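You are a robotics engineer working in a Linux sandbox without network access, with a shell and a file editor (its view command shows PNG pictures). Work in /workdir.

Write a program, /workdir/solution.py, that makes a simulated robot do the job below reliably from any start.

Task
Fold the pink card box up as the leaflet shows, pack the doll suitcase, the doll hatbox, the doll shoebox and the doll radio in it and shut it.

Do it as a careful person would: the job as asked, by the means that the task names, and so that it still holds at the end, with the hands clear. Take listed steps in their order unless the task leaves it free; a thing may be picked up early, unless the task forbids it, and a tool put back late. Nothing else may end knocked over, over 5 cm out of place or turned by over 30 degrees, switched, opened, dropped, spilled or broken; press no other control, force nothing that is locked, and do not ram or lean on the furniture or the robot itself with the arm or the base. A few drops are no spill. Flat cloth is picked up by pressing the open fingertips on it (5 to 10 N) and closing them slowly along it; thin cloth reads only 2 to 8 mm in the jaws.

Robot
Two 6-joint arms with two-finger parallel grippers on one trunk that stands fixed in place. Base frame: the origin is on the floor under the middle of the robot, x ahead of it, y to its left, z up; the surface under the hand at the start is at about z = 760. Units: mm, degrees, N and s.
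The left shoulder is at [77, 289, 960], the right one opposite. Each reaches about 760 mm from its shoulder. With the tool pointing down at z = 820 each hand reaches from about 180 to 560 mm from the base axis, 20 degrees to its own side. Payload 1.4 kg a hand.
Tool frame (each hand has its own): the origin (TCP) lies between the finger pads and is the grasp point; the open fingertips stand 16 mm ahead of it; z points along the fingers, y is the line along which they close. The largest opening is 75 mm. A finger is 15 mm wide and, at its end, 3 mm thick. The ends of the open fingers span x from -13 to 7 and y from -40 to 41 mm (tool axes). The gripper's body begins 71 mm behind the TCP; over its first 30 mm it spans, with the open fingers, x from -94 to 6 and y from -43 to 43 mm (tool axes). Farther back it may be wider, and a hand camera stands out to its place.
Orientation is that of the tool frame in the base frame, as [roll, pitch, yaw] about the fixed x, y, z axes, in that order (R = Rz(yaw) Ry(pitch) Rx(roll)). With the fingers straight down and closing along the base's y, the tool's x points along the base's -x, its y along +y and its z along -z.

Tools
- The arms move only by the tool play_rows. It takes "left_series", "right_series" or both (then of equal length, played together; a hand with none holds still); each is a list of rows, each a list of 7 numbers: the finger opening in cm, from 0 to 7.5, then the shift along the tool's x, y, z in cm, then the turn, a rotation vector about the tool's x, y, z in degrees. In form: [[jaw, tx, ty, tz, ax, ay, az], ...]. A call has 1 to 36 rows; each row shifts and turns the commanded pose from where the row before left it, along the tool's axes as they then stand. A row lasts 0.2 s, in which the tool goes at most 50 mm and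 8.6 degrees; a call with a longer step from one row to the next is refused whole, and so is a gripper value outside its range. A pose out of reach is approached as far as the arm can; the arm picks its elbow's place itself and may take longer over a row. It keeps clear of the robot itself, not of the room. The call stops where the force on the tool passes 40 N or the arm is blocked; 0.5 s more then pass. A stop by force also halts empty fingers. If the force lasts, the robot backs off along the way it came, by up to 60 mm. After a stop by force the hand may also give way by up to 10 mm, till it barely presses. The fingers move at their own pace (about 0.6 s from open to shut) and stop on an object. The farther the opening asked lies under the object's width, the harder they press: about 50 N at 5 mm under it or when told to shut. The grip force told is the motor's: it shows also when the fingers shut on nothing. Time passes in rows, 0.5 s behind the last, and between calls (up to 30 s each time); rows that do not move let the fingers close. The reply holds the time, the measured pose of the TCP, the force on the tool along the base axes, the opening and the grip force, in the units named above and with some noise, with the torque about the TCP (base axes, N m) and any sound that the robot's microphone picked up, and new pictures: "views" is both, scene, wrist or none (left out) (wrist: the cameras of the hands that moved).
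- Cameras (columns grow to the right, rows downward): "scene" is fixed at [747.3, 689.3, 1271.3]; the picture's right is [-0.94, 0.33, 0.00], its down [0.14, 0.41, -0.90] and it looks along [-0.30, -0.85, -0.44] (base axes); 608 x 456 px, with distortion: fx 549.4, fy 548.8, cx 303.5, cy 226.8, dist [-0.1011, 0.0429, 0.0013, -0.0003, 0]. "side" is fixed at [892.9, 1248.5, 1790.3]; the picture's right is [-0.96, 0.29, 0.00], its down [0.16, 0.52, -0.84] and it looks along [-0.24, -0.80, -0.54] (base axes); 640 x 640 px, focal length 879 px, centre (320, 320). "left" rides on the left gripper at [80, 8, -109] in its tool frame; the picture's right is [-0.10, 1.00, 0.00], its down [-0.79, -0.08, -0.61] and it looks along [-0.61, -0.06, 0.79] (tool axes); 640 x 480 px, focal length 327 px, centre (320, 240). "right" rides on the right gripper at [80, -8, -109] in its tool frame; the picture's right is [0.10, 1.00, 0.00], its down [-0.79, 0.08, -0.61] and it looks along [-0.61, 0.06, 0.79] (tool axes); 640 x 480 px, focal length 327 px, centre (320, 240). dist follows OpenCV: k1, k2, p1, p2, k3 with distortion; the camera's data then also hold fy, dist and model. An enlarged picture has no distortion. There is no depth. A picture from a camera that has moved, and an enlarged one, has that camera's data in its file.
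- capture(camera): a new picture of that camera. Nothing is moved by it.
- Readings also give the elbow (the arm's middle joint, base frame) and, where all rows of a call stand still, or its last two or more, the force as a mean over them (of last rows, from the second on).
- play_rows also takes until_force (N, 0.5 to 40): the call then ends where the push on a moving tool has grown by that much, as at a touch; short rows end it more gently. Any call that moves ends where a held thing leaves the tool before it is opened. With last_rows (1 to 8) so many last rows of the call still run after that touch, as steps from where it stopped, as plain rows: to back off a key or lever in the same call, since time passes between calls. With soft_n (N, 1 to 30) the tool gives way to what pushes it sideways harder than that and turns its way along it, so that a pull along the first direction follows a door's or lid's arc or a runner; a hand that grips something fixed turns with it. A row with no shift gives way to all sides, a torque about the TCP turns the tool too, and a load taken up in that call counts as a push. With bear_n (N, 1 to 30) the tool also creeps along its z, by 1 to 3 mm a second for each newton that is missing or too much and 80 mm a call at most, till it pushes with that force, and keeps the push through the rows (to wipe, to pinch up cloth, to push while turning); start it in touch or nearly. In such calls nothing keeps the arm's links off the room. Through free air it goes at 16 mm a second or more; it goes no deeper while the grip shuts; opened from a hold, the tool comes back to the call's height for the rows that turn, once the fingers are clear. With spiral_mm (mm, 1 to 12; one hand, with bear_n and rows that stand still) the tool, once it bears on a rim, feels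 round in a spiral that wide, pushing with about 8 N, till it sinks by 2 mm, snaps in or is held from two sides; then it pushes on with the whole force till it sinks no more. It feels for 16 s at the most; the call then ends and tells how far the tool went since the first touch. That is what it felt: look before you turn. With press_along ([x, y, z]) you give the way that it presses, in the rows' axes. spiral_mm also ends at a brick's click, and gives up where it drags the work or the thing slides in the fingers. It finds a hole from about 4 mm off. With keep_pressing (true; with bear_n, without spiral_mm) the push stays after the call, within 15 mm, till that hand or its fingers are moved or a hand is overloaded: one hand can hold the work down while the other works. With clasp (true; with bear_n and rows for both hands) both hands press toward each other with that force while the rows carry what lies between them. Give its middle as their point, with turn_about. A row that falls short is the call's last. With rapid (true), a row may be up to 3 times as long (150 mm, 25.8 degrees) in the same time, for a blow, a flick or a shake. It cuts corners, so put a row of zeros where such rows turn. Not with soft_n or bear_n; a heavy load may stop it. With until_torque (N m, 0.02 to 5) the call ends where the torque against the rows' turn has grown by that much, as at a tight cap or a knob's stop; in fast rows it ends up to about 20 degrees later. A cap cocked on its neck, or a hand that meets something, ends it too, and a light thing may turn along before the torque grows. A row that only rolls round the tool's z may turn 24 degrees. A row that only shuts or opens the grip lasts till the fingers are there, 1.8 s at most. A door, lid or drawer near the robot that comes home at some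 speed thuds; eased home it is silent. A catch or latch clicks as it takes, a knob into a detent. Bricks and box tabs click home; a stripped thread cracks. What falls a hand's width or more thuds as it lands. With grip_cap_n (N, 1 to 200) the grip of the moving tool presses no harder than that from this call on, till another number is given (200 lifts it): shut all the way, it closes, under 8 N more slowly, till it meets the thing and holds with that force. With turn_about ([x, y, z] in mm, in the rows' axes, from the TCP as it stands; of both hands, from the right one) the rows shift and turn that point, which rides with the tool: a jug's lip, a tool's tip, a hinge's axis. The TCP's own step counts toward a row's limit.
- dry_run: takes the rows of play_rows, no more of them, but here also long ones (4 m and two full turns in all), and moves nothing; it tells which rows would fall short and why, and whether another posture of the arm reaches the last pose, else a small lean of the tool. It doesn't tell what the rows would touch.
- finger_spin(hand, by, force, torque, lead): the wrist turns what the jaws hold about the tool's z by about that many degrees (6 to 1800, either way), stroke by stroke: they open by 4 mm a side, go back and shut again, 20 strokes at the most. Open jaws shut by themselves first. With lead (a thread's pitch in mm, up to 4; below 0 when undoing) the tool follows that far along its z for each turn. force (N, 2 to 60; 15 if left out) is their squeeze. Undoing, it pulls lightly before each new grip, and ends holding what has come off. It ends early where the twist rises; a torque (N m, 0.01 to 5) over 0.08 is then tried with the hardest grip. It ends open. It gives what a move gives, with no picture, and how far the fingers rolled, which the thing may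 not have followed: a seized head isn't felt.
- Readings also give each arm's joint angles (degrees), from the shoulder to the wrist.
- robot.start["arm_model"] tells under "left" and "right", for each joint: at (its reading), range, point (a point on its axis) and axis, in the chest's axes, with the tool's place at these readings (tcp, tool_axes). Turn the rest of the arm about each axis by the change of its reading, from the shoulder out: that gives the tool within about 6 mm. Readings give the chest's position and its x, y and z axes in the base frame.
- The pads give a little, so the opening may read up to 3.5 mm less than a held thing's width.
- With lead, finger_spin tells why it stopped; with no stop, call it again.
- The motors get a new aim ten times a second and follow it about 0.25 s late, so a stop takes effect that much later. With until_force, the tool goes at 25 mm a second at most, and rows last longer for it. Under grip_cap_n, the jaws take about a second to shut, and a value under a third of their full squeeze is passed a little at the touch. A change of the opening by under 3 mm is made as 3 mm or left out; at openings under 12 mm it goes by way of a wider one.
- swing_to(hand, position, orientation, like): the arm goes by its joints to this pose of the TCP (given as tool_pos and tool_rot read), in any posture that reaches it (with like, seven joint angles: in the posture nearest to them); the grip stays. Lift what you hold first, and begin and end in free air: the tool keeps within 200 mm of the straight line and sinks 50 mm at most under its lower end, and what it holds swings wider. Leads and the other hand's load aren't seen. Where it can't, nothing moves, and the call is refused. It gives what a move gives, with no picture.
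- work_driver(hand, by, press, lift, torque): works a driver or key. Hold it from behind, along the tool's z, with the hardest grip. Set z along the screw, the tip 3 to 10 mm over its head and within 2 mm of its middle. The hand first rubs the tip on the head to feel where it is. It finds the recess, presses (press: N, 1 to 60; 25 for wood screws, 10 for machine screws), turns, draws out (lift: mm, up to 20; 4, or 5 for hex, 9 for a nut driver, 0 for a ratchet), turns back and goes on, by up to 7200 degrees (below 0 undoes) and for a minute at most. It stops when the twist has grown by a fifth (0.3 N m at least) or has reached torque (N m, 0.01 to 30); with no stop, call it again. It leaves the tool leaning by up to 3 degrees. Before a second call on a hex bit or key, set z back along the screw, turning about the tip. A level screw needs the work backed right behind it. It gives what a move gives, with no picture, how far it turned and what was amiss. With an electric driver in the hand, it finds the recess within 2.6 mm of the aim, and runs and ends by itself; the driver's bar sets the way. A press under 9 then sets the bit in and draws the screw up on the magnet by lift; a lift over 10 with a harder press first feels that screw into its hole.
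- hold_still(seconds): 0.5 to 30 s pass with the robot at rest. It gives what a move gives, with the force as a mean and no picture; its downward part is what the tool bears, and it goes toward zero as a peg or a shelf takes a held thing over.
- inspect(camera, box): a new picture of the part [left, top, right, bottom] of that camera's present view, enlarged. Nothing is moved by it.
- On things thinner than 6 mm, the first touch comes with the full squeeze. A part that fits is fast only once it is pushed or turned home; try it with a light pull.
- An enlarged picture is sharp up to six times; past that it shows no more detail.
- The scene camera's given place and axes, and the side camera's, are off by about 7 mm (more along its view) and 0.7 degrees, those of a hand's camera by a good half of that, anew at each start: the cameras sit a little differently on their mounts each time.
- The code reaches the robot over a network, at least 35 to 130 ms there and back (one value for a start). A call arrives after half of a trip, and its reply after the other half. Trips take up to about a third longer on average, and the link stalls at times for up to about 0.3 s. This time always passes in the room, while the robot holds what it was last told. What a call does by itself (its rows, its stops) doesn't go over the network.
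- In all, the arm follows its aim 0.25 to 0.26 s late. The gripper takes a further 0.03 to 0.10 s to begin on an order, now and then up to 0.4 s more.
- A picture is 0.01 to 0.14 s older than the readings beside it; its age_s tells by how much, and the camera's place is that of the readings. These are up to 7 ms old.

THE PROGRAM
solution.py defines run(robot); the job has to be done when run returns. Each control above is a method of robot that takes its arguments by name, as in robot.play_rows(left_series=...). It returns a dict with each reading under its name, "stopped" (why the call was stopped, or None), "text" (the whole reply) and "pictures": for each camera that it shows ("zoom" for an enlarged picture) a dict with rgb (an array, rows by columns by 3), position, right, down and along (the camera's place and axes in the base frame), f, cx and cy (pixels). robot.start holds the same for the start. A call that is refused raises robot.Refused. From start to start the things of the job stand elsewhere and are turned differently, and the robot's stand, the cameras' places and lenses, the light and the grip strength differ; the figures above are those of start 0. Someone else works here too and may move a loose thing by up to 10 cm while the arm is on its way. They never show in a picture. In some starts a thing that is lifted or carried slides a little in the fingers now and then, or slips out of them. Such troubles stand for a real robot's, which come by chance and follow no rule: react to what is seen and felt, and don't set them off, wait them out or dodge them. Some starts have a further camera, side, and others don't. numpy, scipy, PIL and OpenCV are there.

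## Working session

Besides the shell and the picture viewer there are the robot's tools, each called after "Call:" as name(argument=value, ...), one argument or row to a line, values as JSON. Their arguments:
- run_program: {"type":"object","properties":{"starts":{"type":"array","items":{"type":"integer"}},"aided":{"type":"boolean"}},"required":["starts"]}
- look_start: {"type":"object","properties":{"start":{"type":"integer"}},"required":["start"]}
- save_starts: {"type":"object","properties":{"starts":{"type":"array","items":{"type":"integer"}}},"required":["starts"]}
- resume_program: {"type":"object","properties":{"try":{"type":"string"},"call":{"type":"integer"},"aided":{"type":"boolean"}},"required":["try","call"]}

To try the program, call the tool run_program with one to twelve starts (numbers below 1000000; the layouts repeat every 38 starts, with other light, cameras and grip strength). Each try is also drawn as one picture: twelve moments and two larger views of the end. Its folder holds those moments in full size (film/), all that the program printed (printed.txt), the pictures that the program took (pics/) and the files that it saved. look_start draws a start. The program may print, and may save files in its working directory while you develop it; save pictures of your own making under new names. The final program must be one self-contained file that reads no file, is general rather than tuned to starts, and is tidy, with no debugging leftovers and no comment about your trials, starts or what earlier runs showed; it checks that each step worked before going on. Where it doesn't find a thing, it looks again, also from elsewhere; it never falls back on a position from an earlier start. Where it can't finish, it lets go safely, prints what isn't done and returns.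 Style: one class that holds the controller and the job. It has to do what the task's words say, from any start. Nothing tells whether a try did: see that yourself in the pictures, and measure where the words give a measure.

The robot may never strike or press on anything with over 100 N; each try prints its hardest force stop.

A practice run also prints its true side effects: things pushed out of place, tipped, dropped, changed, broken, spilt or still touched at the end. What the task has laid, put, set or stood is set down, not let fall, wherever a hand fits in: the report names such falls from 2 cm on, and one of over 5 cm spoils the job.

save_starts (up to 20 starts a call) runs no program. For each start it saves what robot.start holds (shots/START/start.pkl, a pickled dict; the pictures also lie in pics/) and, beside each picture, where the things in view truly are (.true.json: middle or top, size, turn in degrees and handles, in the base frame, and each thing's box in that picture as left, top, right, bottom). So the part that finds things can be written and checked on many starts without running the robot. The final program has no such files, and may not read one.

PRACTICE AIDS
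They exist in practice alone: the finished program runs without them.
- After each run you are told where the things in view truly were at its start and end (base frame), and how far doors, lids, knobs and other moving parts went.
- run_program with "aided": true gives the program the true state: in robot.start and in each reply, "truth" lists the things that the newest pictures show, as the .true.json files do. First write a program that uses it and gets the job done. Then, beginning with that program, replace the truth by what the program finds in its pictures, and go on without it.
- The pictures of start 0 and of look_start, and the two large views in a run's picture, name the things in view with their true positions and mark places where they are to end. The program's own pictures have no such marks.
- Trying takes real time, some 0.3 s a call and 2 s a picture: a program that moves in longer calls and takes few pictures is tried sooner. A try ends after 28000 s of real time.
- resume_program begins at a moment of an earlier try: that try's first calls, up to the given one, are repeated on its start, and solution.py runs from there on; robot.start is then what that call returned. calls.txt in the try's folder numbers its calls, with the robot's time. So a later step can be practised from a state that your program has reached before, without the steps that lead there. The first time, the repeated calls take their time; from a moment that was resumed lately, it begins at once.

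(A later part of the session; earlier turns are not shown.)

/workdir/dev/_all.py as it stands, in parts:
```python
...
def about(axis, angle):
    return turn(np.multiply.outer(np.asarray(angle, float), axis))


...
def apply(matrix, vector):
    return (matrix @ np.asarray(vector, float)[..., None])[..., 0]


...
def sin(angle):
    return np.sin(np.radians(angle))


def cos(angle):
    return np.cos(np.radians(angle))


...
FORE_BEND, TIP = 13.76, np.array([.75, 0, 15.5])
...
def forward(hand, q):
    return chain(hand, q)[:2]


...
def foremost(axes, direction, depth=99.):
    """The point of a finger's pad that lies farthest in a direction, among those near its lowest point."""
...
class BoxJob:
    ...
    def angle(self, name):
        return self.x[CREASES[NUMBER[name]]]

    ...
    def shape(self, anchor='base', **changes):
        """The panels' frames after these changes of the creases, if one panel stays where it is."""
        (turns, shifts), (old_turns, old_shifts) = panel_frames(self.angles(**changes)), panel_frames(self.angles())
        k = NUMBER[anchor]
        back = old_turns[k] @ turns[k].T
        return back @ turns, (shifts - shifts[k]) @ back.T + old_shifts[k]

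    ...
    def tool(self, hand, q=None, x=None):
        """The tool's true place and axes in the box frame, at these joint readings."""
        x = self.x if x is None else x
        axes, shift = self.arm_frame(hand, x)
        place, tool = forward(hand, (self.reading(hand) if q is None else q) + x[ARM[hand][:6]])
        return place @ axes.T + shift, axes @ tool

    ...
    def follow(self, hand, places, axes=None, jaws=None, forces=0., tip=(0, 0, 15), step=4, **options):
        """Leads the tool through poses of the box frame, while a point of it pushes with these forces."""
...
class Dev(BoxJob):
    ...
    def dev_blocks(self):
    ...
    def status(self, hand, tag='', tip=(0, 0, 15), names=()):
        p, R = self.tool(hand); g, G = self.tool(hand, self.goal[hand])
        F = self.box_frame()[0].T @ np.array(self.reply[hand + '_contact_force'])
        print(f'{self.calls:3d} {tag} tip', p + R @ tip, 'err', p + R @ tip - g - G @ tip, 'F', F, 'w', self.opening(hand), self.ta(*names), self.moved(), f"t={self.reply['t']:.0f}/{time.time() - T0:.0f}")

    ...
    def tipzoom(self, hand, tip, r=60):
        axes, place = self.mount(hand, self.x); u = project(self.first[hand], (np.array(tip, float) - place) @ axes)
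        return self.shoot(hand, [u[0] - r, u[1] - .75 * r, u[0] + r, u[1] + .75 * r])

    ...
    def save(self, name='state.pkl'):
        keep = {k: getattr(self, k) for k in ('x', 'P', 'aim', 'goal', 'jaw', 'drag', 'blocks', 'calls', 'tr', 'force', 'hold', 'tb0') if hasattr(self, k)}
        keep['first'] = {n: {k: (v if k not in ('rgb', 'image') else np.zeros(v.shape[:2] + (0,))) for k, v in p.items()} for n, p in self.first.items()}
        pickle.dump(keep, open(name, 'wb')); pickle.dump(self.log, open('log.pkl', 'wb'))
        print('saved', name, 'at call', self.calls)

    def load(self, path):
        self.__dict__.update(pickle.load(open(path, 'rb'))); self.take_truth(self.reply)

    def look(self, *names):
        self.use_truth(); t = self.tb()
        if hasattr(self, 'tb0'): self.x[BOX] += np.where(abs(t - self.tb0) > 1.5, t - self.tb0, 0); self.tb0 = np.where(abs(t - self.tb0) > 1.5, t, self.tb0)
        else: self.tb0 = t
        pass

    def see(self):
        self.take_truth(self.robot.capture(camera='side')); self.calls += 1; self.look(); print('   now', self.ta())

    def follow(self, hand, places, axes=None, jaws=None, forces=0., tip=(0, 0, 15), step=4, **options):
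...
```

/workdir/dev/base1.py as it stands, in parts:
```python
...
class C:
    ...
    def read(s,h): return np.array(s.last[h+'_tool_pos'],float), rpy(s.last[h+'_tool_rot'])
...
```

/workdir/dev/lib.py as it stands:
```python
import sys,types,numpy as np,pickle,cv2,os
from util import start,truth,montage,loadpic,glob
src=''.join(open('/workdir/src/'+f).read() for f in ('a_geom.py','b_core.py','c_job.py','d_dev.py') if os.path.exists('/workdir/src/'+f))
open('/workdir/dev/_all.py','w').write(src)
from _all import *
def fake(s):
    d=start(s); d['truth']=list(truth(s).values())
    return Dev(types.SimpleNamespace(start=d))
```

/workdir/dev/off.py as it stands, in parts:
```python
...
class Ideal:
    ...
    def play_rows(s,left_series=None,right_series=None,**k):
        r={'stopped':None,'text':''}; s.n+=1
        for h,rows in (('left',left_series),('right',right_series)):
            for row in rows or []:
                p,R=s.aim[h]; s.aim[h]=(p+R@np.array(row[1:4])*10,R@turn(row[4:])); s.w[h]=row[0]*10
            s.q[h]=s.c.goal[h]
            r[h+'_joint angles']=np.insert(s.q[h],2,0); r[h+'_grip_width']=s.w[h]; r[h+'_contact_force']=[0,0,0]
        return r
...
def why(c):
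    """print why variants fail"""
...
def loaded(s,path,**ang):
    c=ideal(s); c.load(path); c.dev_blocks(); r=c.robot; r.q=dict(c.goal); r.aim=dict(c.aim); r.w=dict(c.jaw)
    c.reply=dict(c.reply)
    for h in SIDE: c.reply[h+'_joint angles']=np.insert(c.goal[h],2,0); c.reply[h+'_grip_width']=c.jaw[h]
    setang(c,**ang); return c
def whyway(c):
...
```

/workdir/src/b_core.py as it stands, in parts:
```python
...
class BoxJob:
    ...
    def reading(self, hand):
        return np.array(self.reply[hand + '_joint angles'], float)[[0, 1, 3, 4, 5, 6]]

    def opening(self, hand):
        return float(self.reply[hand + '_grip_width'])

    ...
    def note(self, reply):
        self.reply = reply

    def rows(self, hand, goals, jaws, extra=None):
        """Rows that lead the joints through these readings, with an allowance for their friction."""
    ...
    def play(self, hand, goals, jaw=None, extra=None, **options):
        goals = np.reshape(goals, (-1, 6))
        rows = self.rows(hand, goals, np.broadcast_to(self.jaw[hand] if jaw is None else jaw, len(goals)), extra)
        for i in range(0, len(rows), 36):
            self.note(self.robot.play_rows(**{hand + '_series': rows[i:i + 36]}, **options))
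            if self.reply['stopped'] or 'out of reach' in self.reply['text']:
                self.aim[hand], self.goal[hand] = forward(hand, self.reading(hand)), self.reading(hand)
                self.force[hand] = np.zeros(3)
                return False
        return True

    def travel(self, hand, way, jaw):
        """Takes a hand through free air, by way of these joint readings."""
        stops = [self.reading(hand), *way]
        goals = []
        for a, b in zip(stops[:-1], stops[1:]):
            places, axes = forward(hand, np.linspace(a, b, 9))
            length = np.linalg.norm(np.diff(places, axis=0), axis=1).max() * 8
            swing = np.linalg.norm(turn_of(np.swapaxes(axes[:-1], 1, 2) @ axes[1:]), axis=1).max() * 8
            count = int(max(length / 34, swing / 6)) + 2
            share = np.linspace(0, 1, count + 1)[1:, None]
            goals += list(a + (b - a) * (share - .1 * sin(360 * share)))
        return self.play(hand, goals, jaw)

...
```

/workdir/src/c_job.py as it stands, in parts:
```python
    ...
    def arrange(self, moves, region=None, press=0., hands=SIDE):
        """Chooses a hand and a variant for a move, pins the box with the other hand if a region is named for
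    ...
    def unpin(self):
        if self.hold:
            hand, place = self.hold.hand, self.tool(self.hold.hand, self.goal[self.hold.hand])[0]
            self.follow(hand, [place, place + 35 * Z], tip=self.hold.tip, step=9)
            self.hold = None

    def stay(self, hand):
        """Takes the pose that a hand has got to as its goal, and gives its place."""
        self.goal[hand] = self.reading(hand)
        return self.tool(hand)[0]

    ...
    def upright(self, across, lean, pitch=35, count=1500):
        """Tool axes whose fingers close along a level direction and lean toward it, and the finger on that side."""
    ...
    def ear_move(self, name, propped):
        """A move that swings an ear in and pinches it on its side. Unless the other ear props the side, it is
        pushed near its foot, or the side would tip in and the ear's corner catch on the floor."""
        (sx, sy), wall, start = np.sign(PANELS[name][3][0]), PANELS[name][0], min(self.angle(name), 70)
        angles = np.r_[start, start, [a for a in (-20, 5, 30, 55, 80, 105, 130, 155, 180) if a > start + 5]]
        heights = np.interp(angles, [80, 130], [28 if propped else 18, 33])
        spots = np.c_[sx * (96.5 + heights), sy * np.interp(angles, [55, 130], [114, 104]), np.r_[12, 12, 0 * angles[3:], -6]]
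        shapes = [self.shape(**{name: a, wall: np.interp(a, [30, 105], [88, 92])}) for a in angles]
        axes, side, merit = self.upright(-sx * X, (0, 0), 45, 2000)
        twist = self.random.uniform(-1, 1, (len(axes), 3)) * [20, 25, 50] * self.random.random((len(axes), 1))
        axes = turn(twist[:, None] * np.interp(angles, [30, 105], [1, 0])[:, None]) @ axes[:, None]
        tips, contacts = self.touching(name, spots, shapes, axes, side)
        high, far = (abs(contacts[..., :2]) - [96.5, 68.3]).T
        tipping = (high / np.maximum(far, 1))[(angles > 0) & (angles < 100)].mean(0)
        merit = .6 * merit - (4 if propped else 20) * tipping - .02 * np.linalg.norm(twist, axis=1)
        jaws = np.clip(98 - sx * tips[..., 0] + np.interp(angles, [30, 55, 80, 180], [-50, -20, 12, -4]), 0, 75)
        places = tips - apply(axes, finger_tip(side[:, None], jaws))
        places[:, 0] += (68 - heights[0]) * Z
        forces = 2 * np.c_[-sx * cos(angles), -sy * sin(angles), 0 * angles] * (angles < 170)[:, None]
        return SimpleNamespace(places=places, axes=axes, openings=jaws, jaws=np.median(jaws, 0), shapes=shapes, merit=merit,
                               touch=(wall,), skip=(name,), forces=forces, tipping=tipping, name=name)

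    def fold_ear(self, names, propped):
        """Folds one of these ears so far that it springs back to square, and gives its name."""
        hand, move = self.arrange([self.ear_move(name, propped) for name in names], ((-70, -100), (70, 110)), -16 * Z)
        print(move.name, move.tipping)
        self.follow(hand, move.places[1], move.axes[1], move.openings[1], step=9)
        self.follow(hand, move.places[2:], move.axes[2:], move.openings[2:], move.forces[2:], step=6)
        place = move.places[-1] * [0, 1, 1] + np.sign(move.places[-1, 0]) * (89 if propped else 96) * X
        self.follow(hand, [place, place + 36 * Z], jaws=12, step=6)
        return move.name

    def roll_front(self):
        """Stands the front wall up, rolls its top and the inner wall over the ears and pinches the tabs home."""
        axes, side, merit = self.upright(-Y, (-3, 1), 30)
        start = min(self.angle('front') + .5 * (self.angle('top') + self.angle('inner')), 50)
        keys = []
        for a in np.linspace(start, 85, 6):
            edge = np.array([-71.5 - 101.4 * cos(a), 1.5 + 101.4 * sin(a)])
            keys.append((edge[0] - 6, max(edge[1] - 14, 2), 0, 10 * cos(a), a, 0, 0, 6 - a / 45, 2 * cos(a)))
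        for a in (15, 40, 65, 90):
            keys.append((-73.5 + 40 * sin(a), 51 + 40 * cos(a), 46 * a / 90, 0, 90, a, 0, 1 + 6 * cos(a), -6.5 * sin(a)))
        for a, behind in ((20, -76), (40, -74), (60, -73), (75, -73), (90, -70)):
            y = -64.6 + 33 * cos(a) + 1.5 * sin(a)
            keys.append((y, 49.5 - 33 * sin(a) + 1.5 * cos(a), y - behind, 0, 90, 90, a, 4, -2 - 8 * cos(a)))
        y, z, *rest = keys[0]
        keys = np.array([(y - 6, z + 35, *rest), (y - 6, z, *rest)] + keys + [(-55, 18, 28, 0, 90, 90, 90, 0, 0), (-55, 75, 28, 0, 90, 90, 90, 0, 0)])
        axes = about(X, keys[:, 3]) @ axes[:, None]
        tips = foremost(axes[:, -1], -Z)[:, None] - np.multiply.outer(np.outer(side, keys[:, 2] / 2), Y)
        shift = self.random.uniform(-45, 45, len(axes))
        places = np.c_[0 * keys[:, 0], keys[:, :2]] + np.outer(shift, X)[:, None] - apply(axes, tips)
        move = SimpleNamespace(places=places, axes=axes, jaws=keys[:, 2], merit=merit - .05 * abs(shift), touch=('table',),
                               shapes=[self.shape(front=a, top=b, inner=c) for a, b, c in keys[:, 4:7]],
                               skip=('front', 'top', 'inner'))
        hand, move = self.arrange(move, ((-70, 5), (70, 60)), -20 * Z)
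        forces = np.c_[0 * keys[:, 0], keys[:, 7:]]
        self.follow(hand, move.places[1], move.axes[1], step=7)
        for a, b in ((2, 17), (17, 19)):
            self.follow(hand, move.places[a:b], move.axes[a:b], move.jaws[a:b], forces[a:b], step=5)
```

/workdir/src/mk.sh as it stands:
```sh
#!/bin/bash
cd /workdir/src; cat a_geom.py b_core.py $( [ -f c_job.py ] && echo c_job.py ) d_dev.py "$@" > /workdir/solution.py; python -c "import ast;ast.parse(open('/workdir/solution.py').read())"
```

```bash
cd /workdir/src; python - <<'E'
s=open('c_job.py').read()
i=s.index('    def roll_front')
s=s[:i]+'''    def steer(self, hand, move, keys, forces, share=1.):
        """Follows some of a move's poses one by one, and learns how much of these forces the card really takes."""
        for k in keys:
            self.follow(hand, move.places[k], move.axes[k], move.jaws[k], share * forces[k], step=5)
            (place, axes), (goal, goal_axes) = self.tool(hand), self.tool(hand, self.goal[hand])
            aside, aside_axes = self.tool(hand, self.goal[hand] + self.push(hand, self.goal[hand], forces[k]))
            ahead, given = (forces[k] @ (p + a @ TIP - goal - goal_axes @ TIP) for p, a in ((place, axes), (aside, aside_axes)))
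            share = np.clip(share - .8 * ahead / given, .5, 1.7)
            print('      share', share)
        return share

    def roll_front(self):
        """Stands the front wall up, rolls its top and the inner wall over the ears and pinches the tabs home.
        One fingertip leads the inner wall, and the other finger comes down outside the front wall."""
        axes, side, merit = self.upright(-Y, (-3, 3), 30)
        start = min(self.angle('front') + .5 * (self.angle('top') + self.angle('inner')), 50)
        keys = []
        for a in np.linspace(start, 88, 6):
            push = np.interp(a, [15, 45], [5.5, 2.2])
            keys.append((-75.5 - 101.4 * cos(a), max(101.4 * sin(a) - np.interp(a, [40, 88], [13, 19]), 2), 0, 12,
                         a, 0, 0, push, np.interp(a, [15, 45, 88], [1.5, 1, 0])))
        for a, room, lean in ((25, -20, 14), (45, 0, 16), (65, 15, 18), (85, 18, 20), (105, 12, 20),
                              (120, 0, 20), (140, 0, 14), (160, 0, 6), (178, 0, 0)):
            top, normal = min(a - 12, 90), .19 / np.interp(a, [85, 120], [.034, .028])
            y = -71 + 6.9 * sin(top) + 28 * sin(a) - (3.5 if a < 90 else 1.5) * cos(a)
            keys.append((y, 49.5 + 6.9 * cos(top) + 28 * cos(a) + 1.5 * sin(a), max(y + 73 + room, 0) / cos(lean), lean,
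                         90, top, a - top, normal * cos(a) if room or a < 90 else 2, -normal * sin(a)))
        y, z, *rest = keys[0]
        keys = np.array([(y - 6, z + 35, *rest), (y - 6, z, *rest)] + keys + [(-56, 22, 26, 0, 90, 90, 90, 0, 0), (-56, 75, 26, 0, 90, 90, 90, 0, 0)])
        axes = about(X, keys[:, 3]) @ axes[:, None]
        tips = foremost(axes[:, -1], -Z)[:, None] - np.multiply.outer(np.outer(side, keys[:, 2] / 2), Y)
        shift = self.random.uniform(-45, 45, len(axes))
        places = np.c_[0 * keys[:, 0], keys[:, :2]] + np.outer(shift, X)[:, None] - apply(axes, tips)
        move = SimpleNamespace(places=places, axes=axes, jaws=keys[:, 2], merit=merit - .05 * abs(shift), touch=('table',),
                               shapes=[self.shape(front=a, top=b, inner=c) for a, b, c in keys[:, 4:7]],
                               skip=('front', 'top', 'inner'))
        hand, move = self.arrange(move, ((-70, 5), (70, 60)), -22 * Z)
        forces = np.c_[0 * keys[:, 0], keys[:, 7:]]
        self.follow(hand, move.places[1], move.axes[1], step=7)
        self.follow(hand, move.places[2:8], move.axes[2:8], move.jaws[2:8], forces[2:8], step=6)
        share = self.steer(hand, move, range(8, 13), forces)
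        self.follow(hand, move.places[13:17], move.axes[13:17], move.jaws[13:17], forces[13:17] * [1, 1, share], step=4)
        self.follow(hand, [move.places[16]] * 2, jaws=5)
        self.follow(hand, move.places[17:], move.axes[17:], move.jaws[17:], step=6)
'''
s=s.replace("        print(move.name, move.tipping)\n","").replace(" tipping=tipping, name"," name")
open('c_job.py','w').write(s)
E
cat > e9.py <<'E'


def run(robot):
    c = Dev(robot); c.load('/workdir/runs/040_start25/ajar.pkl'); c.dev_blocks(); c.look()
    c.split = ('roll_front',)
    c.roll_front(); c.unpin(); c.see(); c.save()
E
./mk.sh e9.py; cd ../dev; cat > t37.py <<'E'
from off import *
c=loaded(25,'/workdir/runs/040_start25/ajar.pkl',front=8,sideL=92,sideR=90,earL=94,earR=93,rearL=94,rearR=93); why(c); whyway(c)
c.roll_front()
E
time python t37.py
```

```text
  opt left 19 reach 1000 / 1500 best [1.2]
  opt right 24 reach 635 / 1500 best [3.1]
  opt left 5 reach 485 / 2500 best [0.3]
     key 3 {'inner': (10.7, 0.03)}
     key 4 {'inner': (37.3, 0.42)}
  opt right 83 reach 1118 / 2500 best [5.]
   arranged left q [ 50.7  26.4 127.8  12.3  78.8 106.3] lean 16 at [  16.6 -184.8   17.9] hold (array([10., 28.,  3.]), 21) 4s
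      share 0.9999999999999999
      share 1.0
      share 1.0
      share 1.0
      share 1.0
real	0m4.350s
user	0m4.362s
sys	0m0.154s
```

Call:
resume_program(
  try="040_start25",
  call=127,
  aided=true,
)

```text
start 25: the program ran to its end; ended at 447 s after 26 calls; force stops 0; side effects: gift inner is still touched; picture: runs/041_start25/film.png
truly, at the start (base frame, mm): pink card box middle [397.0, -119.0, 761.0], turned -125.0 degrees; doll suitcase middle [655.0, 205.0, 773.0], turned 163.0 degrees; pink card box inside top [399.0, -120.0, 763.0], turned -125.0 degrees; doll hatbox middle [569.0, 235.0, 773.0], turned 159.0 degrees; doll shoebox middle [624.0, 125.0, 773.0], turned 152.0 degrees; doll radio middle [539.0, 158.0, 772.0], turned 165.0 degrees; pink card box inner wall middle [275.0, -32.0, 761.0], turned to 0.0 degrees (shut 90.0, open 0.0); pink card box wall top middle [297.0, -48.0, 761.0], turned to -0.0 degrees (shut 90.0, open 0.0); pink card box front wall middle [319.0, -64.0, 761.0], turned to -0.0 degrees (shut 90.0, open 0.0); pink card box right front ear middle [248.0, -161.0, 761.0], turned to -0.0 degrees (shut 90.0, open 0.0); pink card box right side middle [328.0, -217.0, 761.0], turned to 0.0 degrees (shut 90.0, open 0.0); pink card box left front ear middle [387.0, 36.0, 761.0], turned to -0.0 degrees (shut 90.0, open 0.0); pink card box left side middle [467.0, -20.0, 761.0], turned to 0.0 degrees (shut 90.0, open 0.0); pink card box back wall middle [476.0, -174.0, 761.0], turned to -0.0 degrees (shut 90.0, open 0.0); pink card box right back ear middle [406.0, -272.0, 761.0], turned to 0.0 degrees (shut 90.0, open 0.0); small white tray middle [597.0, 180.0, 765.0], turned 159.0 degrees
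truly, at the end (base frame, mm): pink card box middle [398.0, -119.0, 762.0], turned -126.0 degrees; doll suitcase middle [655.0, 205.0, 773.0], turned 163.0 degrees; pink card box inside top [399.0, -120.0, 763.0], turned -126.0 degrees; doll hatbox middle [569.0, 235.0, 773.0], turned 159.0 degrees; doll shoebox middle [624.0, 125.0, 773.0], turned 152.0 degrees; doll radio middle [539.0, 158.0, 772.0], turned 165.0 degrees; pink card box inner wall middle [340.0, -77.0, 819.0], turned to 33.5 degrees (shut 90.0, open 0.0); pink card box wall top middle [321.0, -64.0, 806.0], turned to 61.6 degrees (shut 90.0, open 0.0); pink card box front wall middle [330.0, -70.0, 782.0], turned to 59.0 degrees (shut 90.0, open 0.0); pink card box left front ear middle [382.0, -25.0, 785.0], turned to 89.7 degrees (shut 90.0, open 0.0); pink card box left back ear middle [492.0, -102.0, 785.0], turned to 93.8 degrees (shut 90.0, open 0.0); pink card box right back ear middle [412.0, -215.0, 785.0], turned to 92.6 degrees (shut 90.0, open 0.0); pink card box right side middle [342.0, -197.0, 786.0], turned to 91.0 degrees (shut 90.0, open 0.0); pink card box back wall middle [476.0, -176.0, 761.0], turned to -0.0 degrees (shut 90.0, open 0.0); pink card box left side middle [454.0, -42.0, 786.0], turned to 91.6 degrees (shut 90.0, open 0.0); pink card box lid middle [549.0, -229.0, 762.0], turned to 0.0 degrees (shut 90.0, open 0.0)
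truly, parts that move: pink card box inner wall turns from 90 (shut) to 0 (open) degrees: 0 at the start, -0.4 to 59.8 on the way, 33.5 at the end; pink card box wall top turns from 90 (shut) to 0 (open) degrees: -0 at the start, -0.5 to 98.5 on the way, 61.6 at the end; pink card box front wall turns from 90 (shut) to 0 (open) degrees: -0 at the start, -0 to 90.8 on the way, 59 at the end; pink card box right front ear turns from 90 (shut) to 0 (open) degrees: -0 at the start, -43.5 to 172 on the way, 89.4 at the end; pink card box right side turns from 90 (shut) to 0 (open) degrees: 0 at the start, 0 to 93.6 on the way, 91 at the end; pink card box left front ear turns from 90 (shut) to 0 (open) degrees: -0 at the start, -43.1 to 172 on the way, 89.7 at the end; pink card box left side turns from 90 (shut) to 0 (open) degrees: 0 at the start, 0 to 93.1 on the way, 91.6 at the end; pink card box back wall turns from 90 (shut) to 0 (open) degrees: -0 at the start, -2 to 1.7 on the way, -0 at the end
134   key 1 tip [  20.1 -164.    34.7] err [0.5 4.5 5.1] F [-1.2 -5.7 -1.2] w 0.0 front=21 top=3 inner=2  t=420/213
135   key 2 tip [  20.1 -150.7   57.3] err [0.5 2.8 3.7] F [-0.5 -4.3 -0.9] w 0.0 front=33 top=7 inner=6  t=421/216
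136   key 3 tip [  20.2 -131.    75.4] err [0.6 1.5 5. ] F [-0.2 -5.4 -0.1] w 0.0 front=47 top=8 inner=7  t=423/219
137   key 4 tip [ 20.1 -98.2  91. ] err [ 0.5  8.9 10.2] F [-1.4 -6.4  2. ] w 0.0 front=68  t=424/222
138   key 5 tip [ 20.3 -73.3  89.3] err [0.7 6.  5.5] F [-0.  -3.4  0.7] w 0.0 front=84 top=7 inner=6  t=426/225
139 l steer tip [ 19.1 -54.2  85.8] err [-0.5  7.   2.2] F [-0.3 -7.8  1.6] w 0.0 front=91 top=15 inner=12 earR=93  t=428/227
      share 0.826509055657363
140 l steer tip [ 18.7 -54.   78.1] err [-1.   7.9  3.5] F [ 1.2 -0.3  2.3] w 24.3 top=33 inner=14 earR=96 earL=96  t=429/230
      share 0.6625787727975408
141 l steer tip [ 20.  -57.3  67.6] err [0.4 8.1 6.3] F [-0.5  0.9  3.8] w 48.4 top=46  t=430/232
      share 0.7881647538249774
142 l steer tip [ 20.8 -56.5  52.1] err [1.2 8.2 4.3] F [-0.1  0.2  4.1] w 58.5 top=63 earR=93 earL=93  t=432/235
      share 0.9094258489384052
143 l steer tip [ 18.8 -60.1  36.1] err [-0.8  1.5 -0.8] F [0.8 0.7 5.6] w 52.0 front=82 top=92  t=433/237
      share 0.9016132417501894
144   key 0 tip [ 18.3 -57.2  36. ] err [-1.3 -0.5  3.5] F [-1.  -7.2  8.9] w 37.3 front=84 top=91 inner=21  t=434/239
   !! 145 ['stopped in row 3 (left hand): the held thing left the tool; the commanded pose is now the measured one']
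145   key 1 tip [ 20.7 -59.1  36.1] err [0. 0. 0.] F [-0.9 -1.2  1.9] w 28.1 front=90 top=96 inner=28 sideR=91 earR=91 earL=92  t=436/242
   !! 146 ['stopped in row 4 (left hand): the held thing left the tool; the commanded pose is now the measured one']
146   key 2 tip [ 20.3 -62.9  34.5] err [-0.  0. -0.] F [-0.4 -0.1  1. ] w 18.5 top=98 inner=49  t=438/246
147   key 3 tip [ 19.4 -62.7  36.2] err [-0.2  4.6 13. ] F [-0.9 -6.9  5. ] w 14.9 inner=59 earR=90  t=439/249
148   key 0 tip [ 20.1 -63.6  35.7] err [ 0.5  3.7 12.5] F [-0.3 -0.1  6.6] w 14.8 top=97  t=440/252
149   key 1 tip [ 20.1 -63.6  35.7] err [ 0.5  3.7 12.5] F [-0.6 -1.9  5.8] w 14.8   t=441/253
150   key 0 tip [ 21.  -61.5  33. ] err [1.4 7.5 9.1] F [0.1 2.6 2.8] w 25.9 front=88 top=93 inner=46 earL=90  t=442/256
151   key 1 tip [ 17.7 -71.9  70.5] err [-1.9 -2.9 -6.3] F [-0.5  1.  -1. ] w 25.7 front=59 top=62 inner=34 back=-0 box [ 398. -119. -126.] t=444/260
   now 
saved state.pkl at call 153
```

```bash
cd /workdir/src; python - <<'E'
s=open('c_job.py').read()
i=s.index('    def roll_front')
s=s[:i]+'''    def roll_front(self):
        """Stands the front wall up, rolls its top and the inner wall over the ears and pinches the tabs home.
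        One fingertip leads the inner wall, and the other finger comes down outside the front wall."""
        axes, side, merit = self.upright(-Y, (-3, 3), 30)
        start = min(self.angle('front') + .5 * (self.angle('top') + self.angle('inner')), 50)
        keys = []
        for a in np.linspace(start, 88, 6):
            keys.append((-75.5 - 101.4 * cos(a), max(101.4 * sin(a) - np.interp(a, [40, 88], [13, 22]), 2), 0, 12,
                         a, 0, 0, np.interp(a, [15, 45], [5.5, 2]), np.interp(a, [15, 45, 88], [1.5, .6, 0])))
        for a, room, lean in ((25, -20, 14), (45, 0, 16), (65, 15, 18), (85, 18, 20), (105, 12, 20), (118, 2, 14)):
            top = min(a - 12, 90)
            y = -71 + 6.9 * sin(top) + 28 * sin(a) - (3.5 if a < 90 else 1.5) * cos(a)
            keys.append((y, 49.5 + 6.9 * cos(top) + 28 * cos(a) + 1.5 * sin(a), max(y + 73 + room, 0) / cos(lean), lean,
                         90, top, a - top, 5 * max(cos(a), 0), -np.interp(a, [85, 118], [5.5, 8]) * sin(a)))
        y, z, *rest = keys[0]
        keys = np.array([(y - 6, z + 35, *rest), (y - 6, z, *rest), *keys, (-39, 22, 34, 4, 90, 90, 48, 2, -8),
                         (-39, 5, 34, 0, 90, 90, 56, 2, -7), (-39, 75, 34, 0, 90, 90, 90, 0, 0)])
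        axes = about(X, keys[:, 3]) @ axes[:, None]
        tips = foremost(axes[:, -1], -Z)[:, None] - np.multiply.outer(np.outer(side, keys[:, 2] / 2), Y)
        shift = self.random.uniform(-45, 45, len(axes))
        places = np.c_[0 * keys[:, 0], keys[:, :2]] + np.outer(shift, X)[:, None] - apply(axes, tips)
        move = SimpleNamespace(places=places, axes=axes, jaws=keys[:, 2], merit=merit - .05 * abs(shift), touch=('table',),
                               shapes=[self.shape(front=a, top=b, inner=c) for a, b, c in keys[:, 4:7]],
                               skip=('front', 'top', 'inner'))
        hand, move = self.arrange(move, ((-70, 5), (70, 60)), -22 * Z)
        forces = np.c_[0 * keys[:, 0], keys[:, 7:]]
        self.follow(hand, move.places[1], move.axes[1], step=7)
        self.follow(hand, move.places[2:8], move.axes[2:8], move.jaws[2:8], forces[2:8], step=6)
        self.steer(hand, move, range(8, 13), forces)
        BoxJob.follow(self, hand, move.places[13:16], move.axes[13:16], move.jaws[13:16], forces[13:16], step=4)
        self.status(hand, 'down')
        low = move.places[15] + 3 * Z
        self.follow(hand, low)
        for w in (26, 20, 15, 8):
            self.follow(hand, low + (w - 34) / 2 * Y, jaws=w); self.tipzoom(hand, (0, 0, 10), 150)
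        self.follow(hand, low - 12 * Y + np.outer([0, 70], Z), jaws=26, step=6)
'''
open('c_job.py','w').write(s)
E
./mk.sh e9.py; cd ../dev; sed -i 's/^c.roll_front/c.tipzoom=lambda *a:0\nc.roll_front/' t37.py; time python t37.py
```

```text
  opt left 8 reach 932 / 1500 best [-1.6]
     key 1 {'beam': (35.7, 0.42)}
     key 2 {'beam': (38.7, 0.43)}
  opt right 3 reach 629 / 1500 best [0.8]
     key 1 {'beam': (14.7, 0.27)}
     key 2 {'beam': (16.4, 0.27)}
  opt left 21 reach 485 / 2500 best [3.]
  opt right 88 reach 1118 / 2500 best [5.]
   arranged left q [ 49.   21.8 131.3   8.3  63.8 -74.3] lean 29 at [ -34.5 -185.3   18.4] hold (array([ 2.6, 33.2,  3. ]), 20) 4s
      share 0.9999999999999999
      share 1.0000000000000002
      share 1.0000000000000002
      share 1.0000000000000002
      share 1.0000000000000002
real	0m4.454s
user	0m4.416s
sys	0m0.160s
```

Call:
resume_program(
  try="040_start25",
  call=127,
  aided=true,
)

```text
start 25: the program crashed; ended at 432 s after 18 calls; force stops 0; side effects: gift front is still touched; gift inner is still touched; picture: runs/042_start25/film.png
truly, at the start (base frame, mm): pink card box middle [397.0, -119.0, 761.0], turned -125.0 degrees; doll suitcase middle [655.0, 205.0, 773.0], turned 163.0 degrees; pink card box inside top [399.0, -120.0, 763.0], turned -125.0 degrees; doll hatbox middle [569.0, 235.0, 773.0], turned 159.0 degrees; doll shoebox middle [624.0, 125.0, 773.0], turned 152.0 degrees; doll radio middle [539.0, 158.0, 772.0], turned 165.0 degrees; pink card box inner wall middle [275.0, -32.0, 761.0], turned to 0.0 degrees (shut 90.0, open 0.0); pink card box wall top middle [297.0, -48.0, 761.0], turned to -0.0 degrees (shut 90.0, open 0.0); pink card box front wall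 middle [319.0, -64.0, 761.0], turned to -0.0 degrees (shut 90.0, open 0.0); pink card box right front ear middle [248.0, -161.0, 761.0], turned to -0.0 degrees (shut 90.0, open 0.0); pink card box right side middle [328.0, -217.0, 761.0], turned to 0.0 degrees (shut 90.0, open 0.0); pink card box left front ear middle [387.0, 36.0, 761.0], turned to -0.0 degrees (shut 90.0, open 0.0); pink card box left side middle [467.0, -20.0, 761.0], turned to 0.0 degrees (shut 90.0, open 0.0); pink card box back wall middle [476.0, -174.0, 761.0], turned to -0.0 degrees (shut 90.0, open 0.0); pink card box right back ear middle [406.0, -272.0, 761.0], turned to 0.0 degrees (shut 90.0, open 0.0); small white tray middle [597.0, 180.0, 765.0], turned 159.0 degrees
truly, at the end (base frame, mm): pink card box middle [397.0, -120.0, 762.0], turned -126.0 degrees; doll suitcase middle [655.0, 205.0, 773.0], turned 163.0 degrees; pink card box inside top [398.0, -121.0, 763.0], turned -126.0 degrees; doll hatbox middle [569.0, 235.0, 773.0], turned 159.0 degrees; doll shoebox middle [624.0, 125.0, 773.0], turned 152.0 degrees; doll radio middle [539.0, 158.0, 772.0], turned 165.0 degrees; pink card box left front ear middle [380.0, -26.0, 785.0], turned to 89.6 degrees (shut 90.0, open 0.0); pink card box inner wall middle [350.0, -86.0, 788.0], turned to 79.5 degrees (shut 90.0, open 0.0); pink card box front wall middle [338.0, -78.0, 786.0], turned to 88.4 degrees (shut 90.0, open 0.0); pink card box wall top middle [341.0, -80.0, 810.0], turned to 82.6 degrees (shut 90.0, open 0.0); pink card box back wall middle [475.0, -176.0, 762.0], turned to 1.2 degrees (shut 90.0, open 0.0); pink card box right back ear middle [411.0, -216.0, 785.0], turned to 92.7 degrees (shut 90.0, open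 0.0); pink card box left back ear middle [491.0, -103.0, 785.0], turned to 93.9 degrees (shut 90.0, open 0.0); pink card box left side middle [453.0, -43.0, 786.0], turned to 91.6 degrees (shut 90.0, open 0.0); pink card box right side middle [341.0, -199.0, 786.0], turned to 90.2 degrees (shut 90.0, open 0.0); pink card box right front ear middle [302.0, -135.0, 785.0], turned to 89.5 degrees (shut 90.0, open 0.0)
truly, parts that move: pink card box inner wall turns from 90 (shut) to 0 (open) degrees: 0 at the start, 0 to 79.5 on the way, 79.5 at the end; pink card box wall top turns from 90 (shut) to 0 (open) degrees: -0 at the start, -0 to 97.5 on the way, 82.6 at the end; pink card box front wall turns from 90 (shut) to 0 (open) degrees: -0 at the start, -0 to 90.8 on the way, 88.4 at the end; pink card box right front ear turns from 90 (shut) to 0 (open) degrees: -0 at the start, -0 to 96.7 on the way, 89.5 at the end; pink card box right side turns from 90 (shut) to 0 (open) degrees: 0 at the start, 0 to 90.2 on the way, 90.2 at the end; pink card box left front ear turns from 90 (shut) to 0 (open) degrees: -0 at the start, -0 to 96.8 on the way, 89.6 at the end; pink card box left side turns from 90 (shut) to 0 (open) degrees: 0 at the start, 0 to 91.8 on the way, 91.6 at the end; pink card box back wall turns from 90 (shut) to 0 (open) degrees: -0 at the start, -0 to 1.4 on the way, 1.2 at the end
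] F [-0.2 -6.  -0.5] w 0.0 front=19 top=2 inner=1  t=413/24
134   key 2 tip [ -27.1 -152.1   58.7] err [0.6 1.8 3.2] F [-0.  -3.8 -0.7] w 0.0 front=32 top=6 inner=5  t=415/27
135   key 3 tip [ -27.1 -140.8   70.8] err [ 0.6 -7.8 -0.6] F [-0.3 -4.6  2.1] w 0.0 front=39 top=9 inner=8  t=417/30
136   key 4 tip [ -26.8 -110.3   88.5] err [ 0.9 -2.7  7.8] F [-1.  -6.2  3.2] w 0.0 front=58 top=10 inner=9  t=418/33
137   key 5 tip [-25.9 -75.2  87.1] err [1.9 4.5 4.4] F [ 0.9 -4.1  0.3] w 0.0 front=84 top=7 inner=6  t=420/36
138 l steer tip [-27.5 -57.9  84.8] err [ 0.2  3.7 -0.7] F [ 0.4 -7.5  1.9] w 0.0 front=91 top=14 inner=11  t=422/38
      share 0.8614426866654308
139 l steer tip [-26.7 -59.3  77.5] err [1.  3.1 1.3] F [-0.7  0.7  3.2] w 24.1 top=30 inner=14 earR=96 earL=96  t=423/40
      share 0.7847354237685212
140 l steer tip [-26.9 -61.4  64.4] err [0.9 4.5 1.8] F [-0.5 -0.9  3.6] w 49.1 top=48 earR=97 earL=97  t=424/42
      share 0.7787834605515195
141 l steer tip [-25.9 -60.5  51.5] err [1.9 4.6 2.7] F [ 0.4 -0.4  4.4] w 58.0 top=65 inner=13  t=425/44
      share 0.8641203537733428
142 l steer tip [-27.3 -58.   36.9] err [ 0.4  4.  -1.2] F [0.3 0.3 4.6] w 51.3 front=89 top=91 inner=11 earR=93 earL=93  t=426/46
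      share 0.8315654376391184
143 down tip [-29.2 -57.1   4.2] err [-1.5 -1.1 -4.2] F [-0.7 -5.1  5.9] w 32.6 top=98 inner=53 earR=90 earL=90  t=429/52
144 l roll_front tip [-28.1 -56.5   6.4] err [-0.4 -0.5 -5. ] F [ 0.5 -2.2 -1.6] w 32.4   t=430/54
   !! 145 ['stopped in row 2 (left hand): the held thing left the tool; the commanded pose is now the measured one']
145 l roll_front tip [-26.4 -61.4   6.1] err [-0. -0.  0.] F [-1.   0.  -0.2] w 24.1 front=88 top=83 inner=80  t=432/59
saved fail.pkl at call 145
Traceback (most recent call last):
  File "solution.py", line 1187, in run
    c.roll_front(); c.unpin(); c.see(); c.save()
    ~~~~~~~~~~~~^^
  File "solution.py", line 1053, in roll_front
    self.follow(hand, low + (w - 34) / 2 * Y, jaws=w); self.tipzoom(hand, (0, 0, 10), 150)
    ~~~~~~~~~~~^^^^^^^^^^^^^^^^^^^^^^^^^^^^^^^^^^^^^^
  File "solution.py", line 1175, in follow
    if not r: self.save('fail.pkl'); raise Trouble('stopped')
                                     ^^^^^^^^^^^^^^^^^^^^^^^^
<run_path>.Trouble: stopped
```

```bash
cd /workdir/src; python - <<'E'
s=open('b_core.py').read()
s=s.replace('''    def travel(self''','''    def clamp(self, hand, jaw, **options):
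        """Moves the fingers alone, and gives the opening that they come to."""
        self.note(self.robot.play_rows(**{hand + '_series': [[float(jaw) / 10, 0, 0, 0, 0, 0, 0]] * 2}, **options))
        self.jaw[hand] = float(jaw)
        return self.opening(hand)

    def travel(self''')
open('b_core.py','w').write(s)
s=open('c_job.py').read()
s=s.replace('''        for w in (26, 20, 15, 8):
            self.follow(hand, low + (w - 34) / 2 * Y, jaws=w); self.tipzoom(hand, (0, 0, 10), 150)
''','''        for w in (20, 14, 8, 3, 26):
            self.clamp(hand, w); self.status(hand, 'clamp')
''')
open('c_job.py','w').write(s)
E
./mk.sh e9.py
```

```text
(no output)
```

Call:
resume_program(
  try="040_start25",
  call=127,
  aided=true,
)

```text
start 25: the program ran to its end; ended at 448 s after 26 calls; force stops 0; side effects: none; picture: runs/043_start25/film.png
truly, at the start (base frame, mm): pink card box middle [397.0, -119.0, 761.0], turned -125.0 degrees; doll suitcase middle [655.0, 205.0, 773.0], turned 163.0 degrees; pink card box inside top [399.0, -120.0, 763.0], turned -125.0 degrees; doll hatbox middle [569.0, 235.0, 773.0], turned 159.0 degrees; doll shoebox middle [624.0, 125.0, 773.0], turned 152.0 degrees; doll radio middle [539.0, 158.0, 772.0], turned 165.0 degrees; pink card box inner wall middle [275.0, -32.0, 761.0], turned to 0.0 degrees (shut 90.0, open 0.0); pink card box wall top middle [297.0, -48.0, 761.0], turned to -0.0 degrees (shut 90.0, open 0.0); pink card box front wall middle [319.0, -64.0, 761.0], turned to -0.0 degrees (shut 90.0, open 0.0); pink card box right front ear middle [248.0, -161.0, 761.0], turned to -0.0 degrees (shut 90.0, open 0.0); pink card box right side middle [328.0, -217.0, 761.0], turned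 to 0.0 degrees (shut 90.0, open 0.0); pink card box left front ear middle [387.0, 36.0, 761.0], turned to -0.0 degrees (shut 90.0, open 0.0); pink card box left side middle [467.0, -20.0, 761.0], turned to 0.0 degrees (shut 90.0, open 0.0); pink card box back wall middle [476.0, -174.0, 761.0], turned to -0.0 degrees (shut 90.0, open 0.0); pink card box right back ear middle [406.0, -272.0, 761.0], turned to 0.0 degrees (shut 90.0, open 0.0); small white tray middle [597.0, 180.0, 765.0], turned 159.0 degrees
truly, at the end (base frame, mm): pink card box middle [388.0, -111.0, 762.0], turned -125.0 degrees; doll suitcase middle [655.0, 205.0, 773.0], turned 163.0 degrees; pink card box inside top [389.0, -112.0, 763.0], turned -125.0 degrees; doll hatbox middle [569.0, 235.0, 773.0], turned 159.0 degrees; doll shoebox middle [624.0, 125.0, 773.0], turned 152.0 degrees; doll radio middle [539.0, 158.0, 772.0], turned 165.0 degrees; pink card box inner wall middle [326.0, -67.0, 810.0], turned to 65.2 degrees (shut 90.0, open 0.0); pink card box wall top middle [306.0, -53.0, 803.0], turned to 53.9 degrees (shut 90.0, open 0.0); pink card box left front ear middle [370.0, -17.0, 785.0], turned to 89.5 degrees (shut 90.0, open 0.0); pink card box front wall middle [317.0, -61.0, 781.0], turned to 52.1 degrees (shut 90.0, open 0.0); pink card box left back ear middle [482.0, -93.0, 785.0], turned to 93.4 degrees (shut 90.0, open 0.0); pink card box left side middle [443.0, -32.0, 786.0], turned to 91.4 degrees (shut 90.0, open 0.0); pink card box right front ear middle [293.0, -126.0, 786.0], turned to 88.8 degrees (shut 90.0, open 0.0); pink card box back wall middle [466.0, -166.0, 762.0], turned to 0.0 degrees (shut 90.0, open 0.0); pink card box right back ear middle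 [403.0, -206.0, 785.0], turned to 92.3 degrees (shut 90.0, open 0.0); pink card box right side middle [332.0, -190.0, 786.0], turned to 90.0 degrees (shut 90.0, open 0.0)
truly, parts that move: pink card box inner wall turns from 90 (shut) to 0 (open) degrees: 0 at the start, 0 to 111.7 on the way, 65.2 at the end; pink card box wall top turns from 90 (shut) to 0 (open) degrees: -0 at the start, -0 to 97.6 on the way, 53.9 at the end; pink card box front wall turns from 90 (shut) to 0 (open) degrees: -0 at the start, -0 to 90.8 on the way, 52.1 at the end; pink card box right front ear turns from 90 (shut) to 0 (open) degrees: -0 at the start, -0 to 96.6 on the way, 88.8 at the end; pink card box right side turns from 90 (shut) to 0 (open) degrees: 0 at the start, 0 to 90.1 on the way, 90 at the end; pink card box left front ear turns from 90 (shut) to 0 (open) degrees: -0 at the start, -0 to 96.7 on the way, 89.5 at the end; pink card box left side turns from 90 (shut) to 0 (open) degrees: 0 at the start, 0 to 91.8 on the way, 91.4 at the end; pink card box back wall turns from 90 (shut) to 0 (open) degrees: -0 at the start, -0 to 1.3 on the way, 0 at the end
3 tip [ -27.4 -140.7   71. ] err [ 0.3 -7.7 -0.4] F [ 0.1 -6.   0.2] w 0.0 front=39 top=8 inner=7  t=417/30
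136   key 4 tip [ -26.7 -110.    89.3] err [ 1.  -2.5  8.5] F [-1.7 -4.7  3.2] w 0.0 front=58 top=11 inner=10  t=418/33
137   key 5 tip [-25.8 -75.4  87.6] err [2.  4.3 4.9] F [ 0.4 -3.4  0. ] w 0.0 front=84 top=7 inner=6  t=420/36
138 l steer tip [-26.7 -57.   85.6] err [1.  4.6 0.1] F [-0.  -3.4  0.6] w 0.0 front=91 top=14 inner=11  t=421/39
      share 0.8452616362215806
139 l steer tip [-26.8 -58.9  78.8] err [0.9 3.5 2.6] F [-0.5 -1.8  3. ] w 24.3 top=29 inner=14 earR=96 earL=96  t=423/41
      share 0.8154332131876435
140 l steer tip [-26.8 -59.9  64.1] err [0.9 6.  1.5] F [-0.   0.9  4.3] w 49.1 top=49 earR=97 earL=97  t=424/43
      share 0.7490580465866523
141 l steer tip [-25.5 -60.3  51.4] err [2.2 4.7 2.5] F [-0.   0.2  4.6] w 58.1 top=64  t=425/45
      share 0.8298032182088337
142 l steer tip [-27.1 -58.8  35.7] err [ 0.6  3.3 -2.5] F [ 0.3 -1.   3.8] w 51.5 front=88 top=92 inner=11 earR=92 earL=93  t=426/47
      share 0.7647131007879292
143 down tip [-28.1 -56.2   9.3] err [-0.3 -0.2  0.8] F [ 0.2 -3.9  6.4] w 32.9 front=90 top=98 inner=52 earR=90 earL=91  t=429/52
144 l roll_front tip [-26.6 -56.4   9.8] err [ 1.1 -0.4 -1.7] F [-0.9  1.1 -0.6] w 32.8   t=430/55
   !! 145 ['stopped in row 2 (left hand): the held thing left the tool; the commanded pose is now the measured one']
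145 clamp tip [-27.4 -63.6   9.4] err [ 0.3 -7.6 -2.1] F [ 0.1 -2.1  0.5] w 12.8 front=90 top=68 inner=107 earR=91 box [ 399. -122. -126.] t=432/59
   !! 146 ['stopped in row 2 (left hand): the held thing left the tool; the commanded pose is now the measured one']
146 clamp tip [-25.7 -63.2   9.4] err [ 2.1 -7.2 -2.1] F [-0.6 -2.3  0.8] w 14.0 front=90 top=70 inner=105 back=-0 earR=90 earL=90  t=433/62
147 clamp tip [-26.5 -62.9   9.4] err [ 1.3 -6.9 -2.1] F [-0.8 -0.4  0.7] w 8.8 front=90 top=68 inner=112 box [ 401. -124. -126.] t=434/64
148 clamp tip [-26.4 -62.6  10.2] err [ 1.3 -6.6 -1.3] F [-1.1 -0.2  0.9] w 8.8   t=440/75
149 clamp tip [-25.3 -61.   10.2] err [ 2.4 -5.  -1.2] F [ 0.6 -0.3  0. ] w 25.9 front=88 inner=92 box [ 397. -121. -125.] t=441/77
150   key 0 tip [-25.6 -69.4   6.3] err [ 2.1 -1.4 -5.2] F [0.5 4.9 1. ] w 25.9 inner=90 box [ 391. -115. -125.] t=442/80
151   key 1 tip [-30.2 -82.7  67.3] err [ -2.4 -14.7 -14.1] F [-0.6 -0.5 -1.8] w 25.7 front=61 top=54 inner=66 box [ 388. -111. -125.] t=445/86
   now front=52
saved state.pkl at call 153
```

```bash
cd /workdir/src; python - <<'E'
s=open('b_core.py').read()
s=s.replace('''        for i in range(0, len(rows), 36):
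            self.note(self.robot.play_rows(**{hand + '_series': rows[i:i + 36]}, **options))
            if self.reply['stopped'] or 'out of reach' in self.reply['text']:
                self.aim[hand], self.goal[hand] = forward(hand, self.reading(hand)), self.reading(hand)
                self.force[hand] = np.zeros(3)
                return False
        return True
''','''        return all(self.send(hand, rows[i:i + 36], **options) for i in range(0, len(rows), 36))

    def send(self, hand, rows, **options):
        """Plays rows and tells whether they ran to their end. If not, the hand's goal is where it has got to."""
        self.note(self.robot.play_rows(**{hand + '_series': rows}, **options))
        if self.reply['stopped'] or 'out of reach' in self.reply['text']:
            self.aim[hand], self.goal[hand] = forward(hand, self.reading(hand)), self.reading(hand)
            self.force[hand] = np.zeros(3)
            return False
        return True
''')
s=s.replace('''    def clamp(self, hand, jaw, **options):
        """Moves the fingers alone, and gives the opening that they come to."""
        self.note(self.robot.play_rows(**{hand + '_series': [[float(jaw) / 10, 0, 0, 0, 0, 0, 0]] * 2}, **options))
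''','''    def clamp(self, hand, jaw, force=200):
        """Moves the fingers alone, and gives the opening that they come to."""
        for _ in range(3):
            if self.send(hand, [[float(jaw) / 10, 0, 0, 0, 0, 0, 0]] * 2, grip_cap_n=force):
                break
''')
open('b_core.py','w').write(s)
s=open('c_job.py').read()
i=s.index("        low = move.places[15]")
s=s[:i]+'''        low = move.places[15] + 5 * Z
        self.follow(hand, low)
        self.clamp(hand, 0, 20); self.status(hand, 'clamp'); print(self.reply[hand + '_finger_force'])
        low = self.stay(hand)
        for f in (6, 12, 18, 24):
            BoxJob.follow(self, hand, low, forces=-f * Z); self.status(hand, f'press {f}')
        BoxJob.follow(self, hand, self.stay(hand))
        self.clamp(hand, 26); self.status(hand, 'open')
        self.follow(hand, low + np.outer([0, 70], Z), jaws=26, step=6)
'''
open('c_job.py','w').write(s)
E
./mk.sh e9.py
```

```text
(no output)
```

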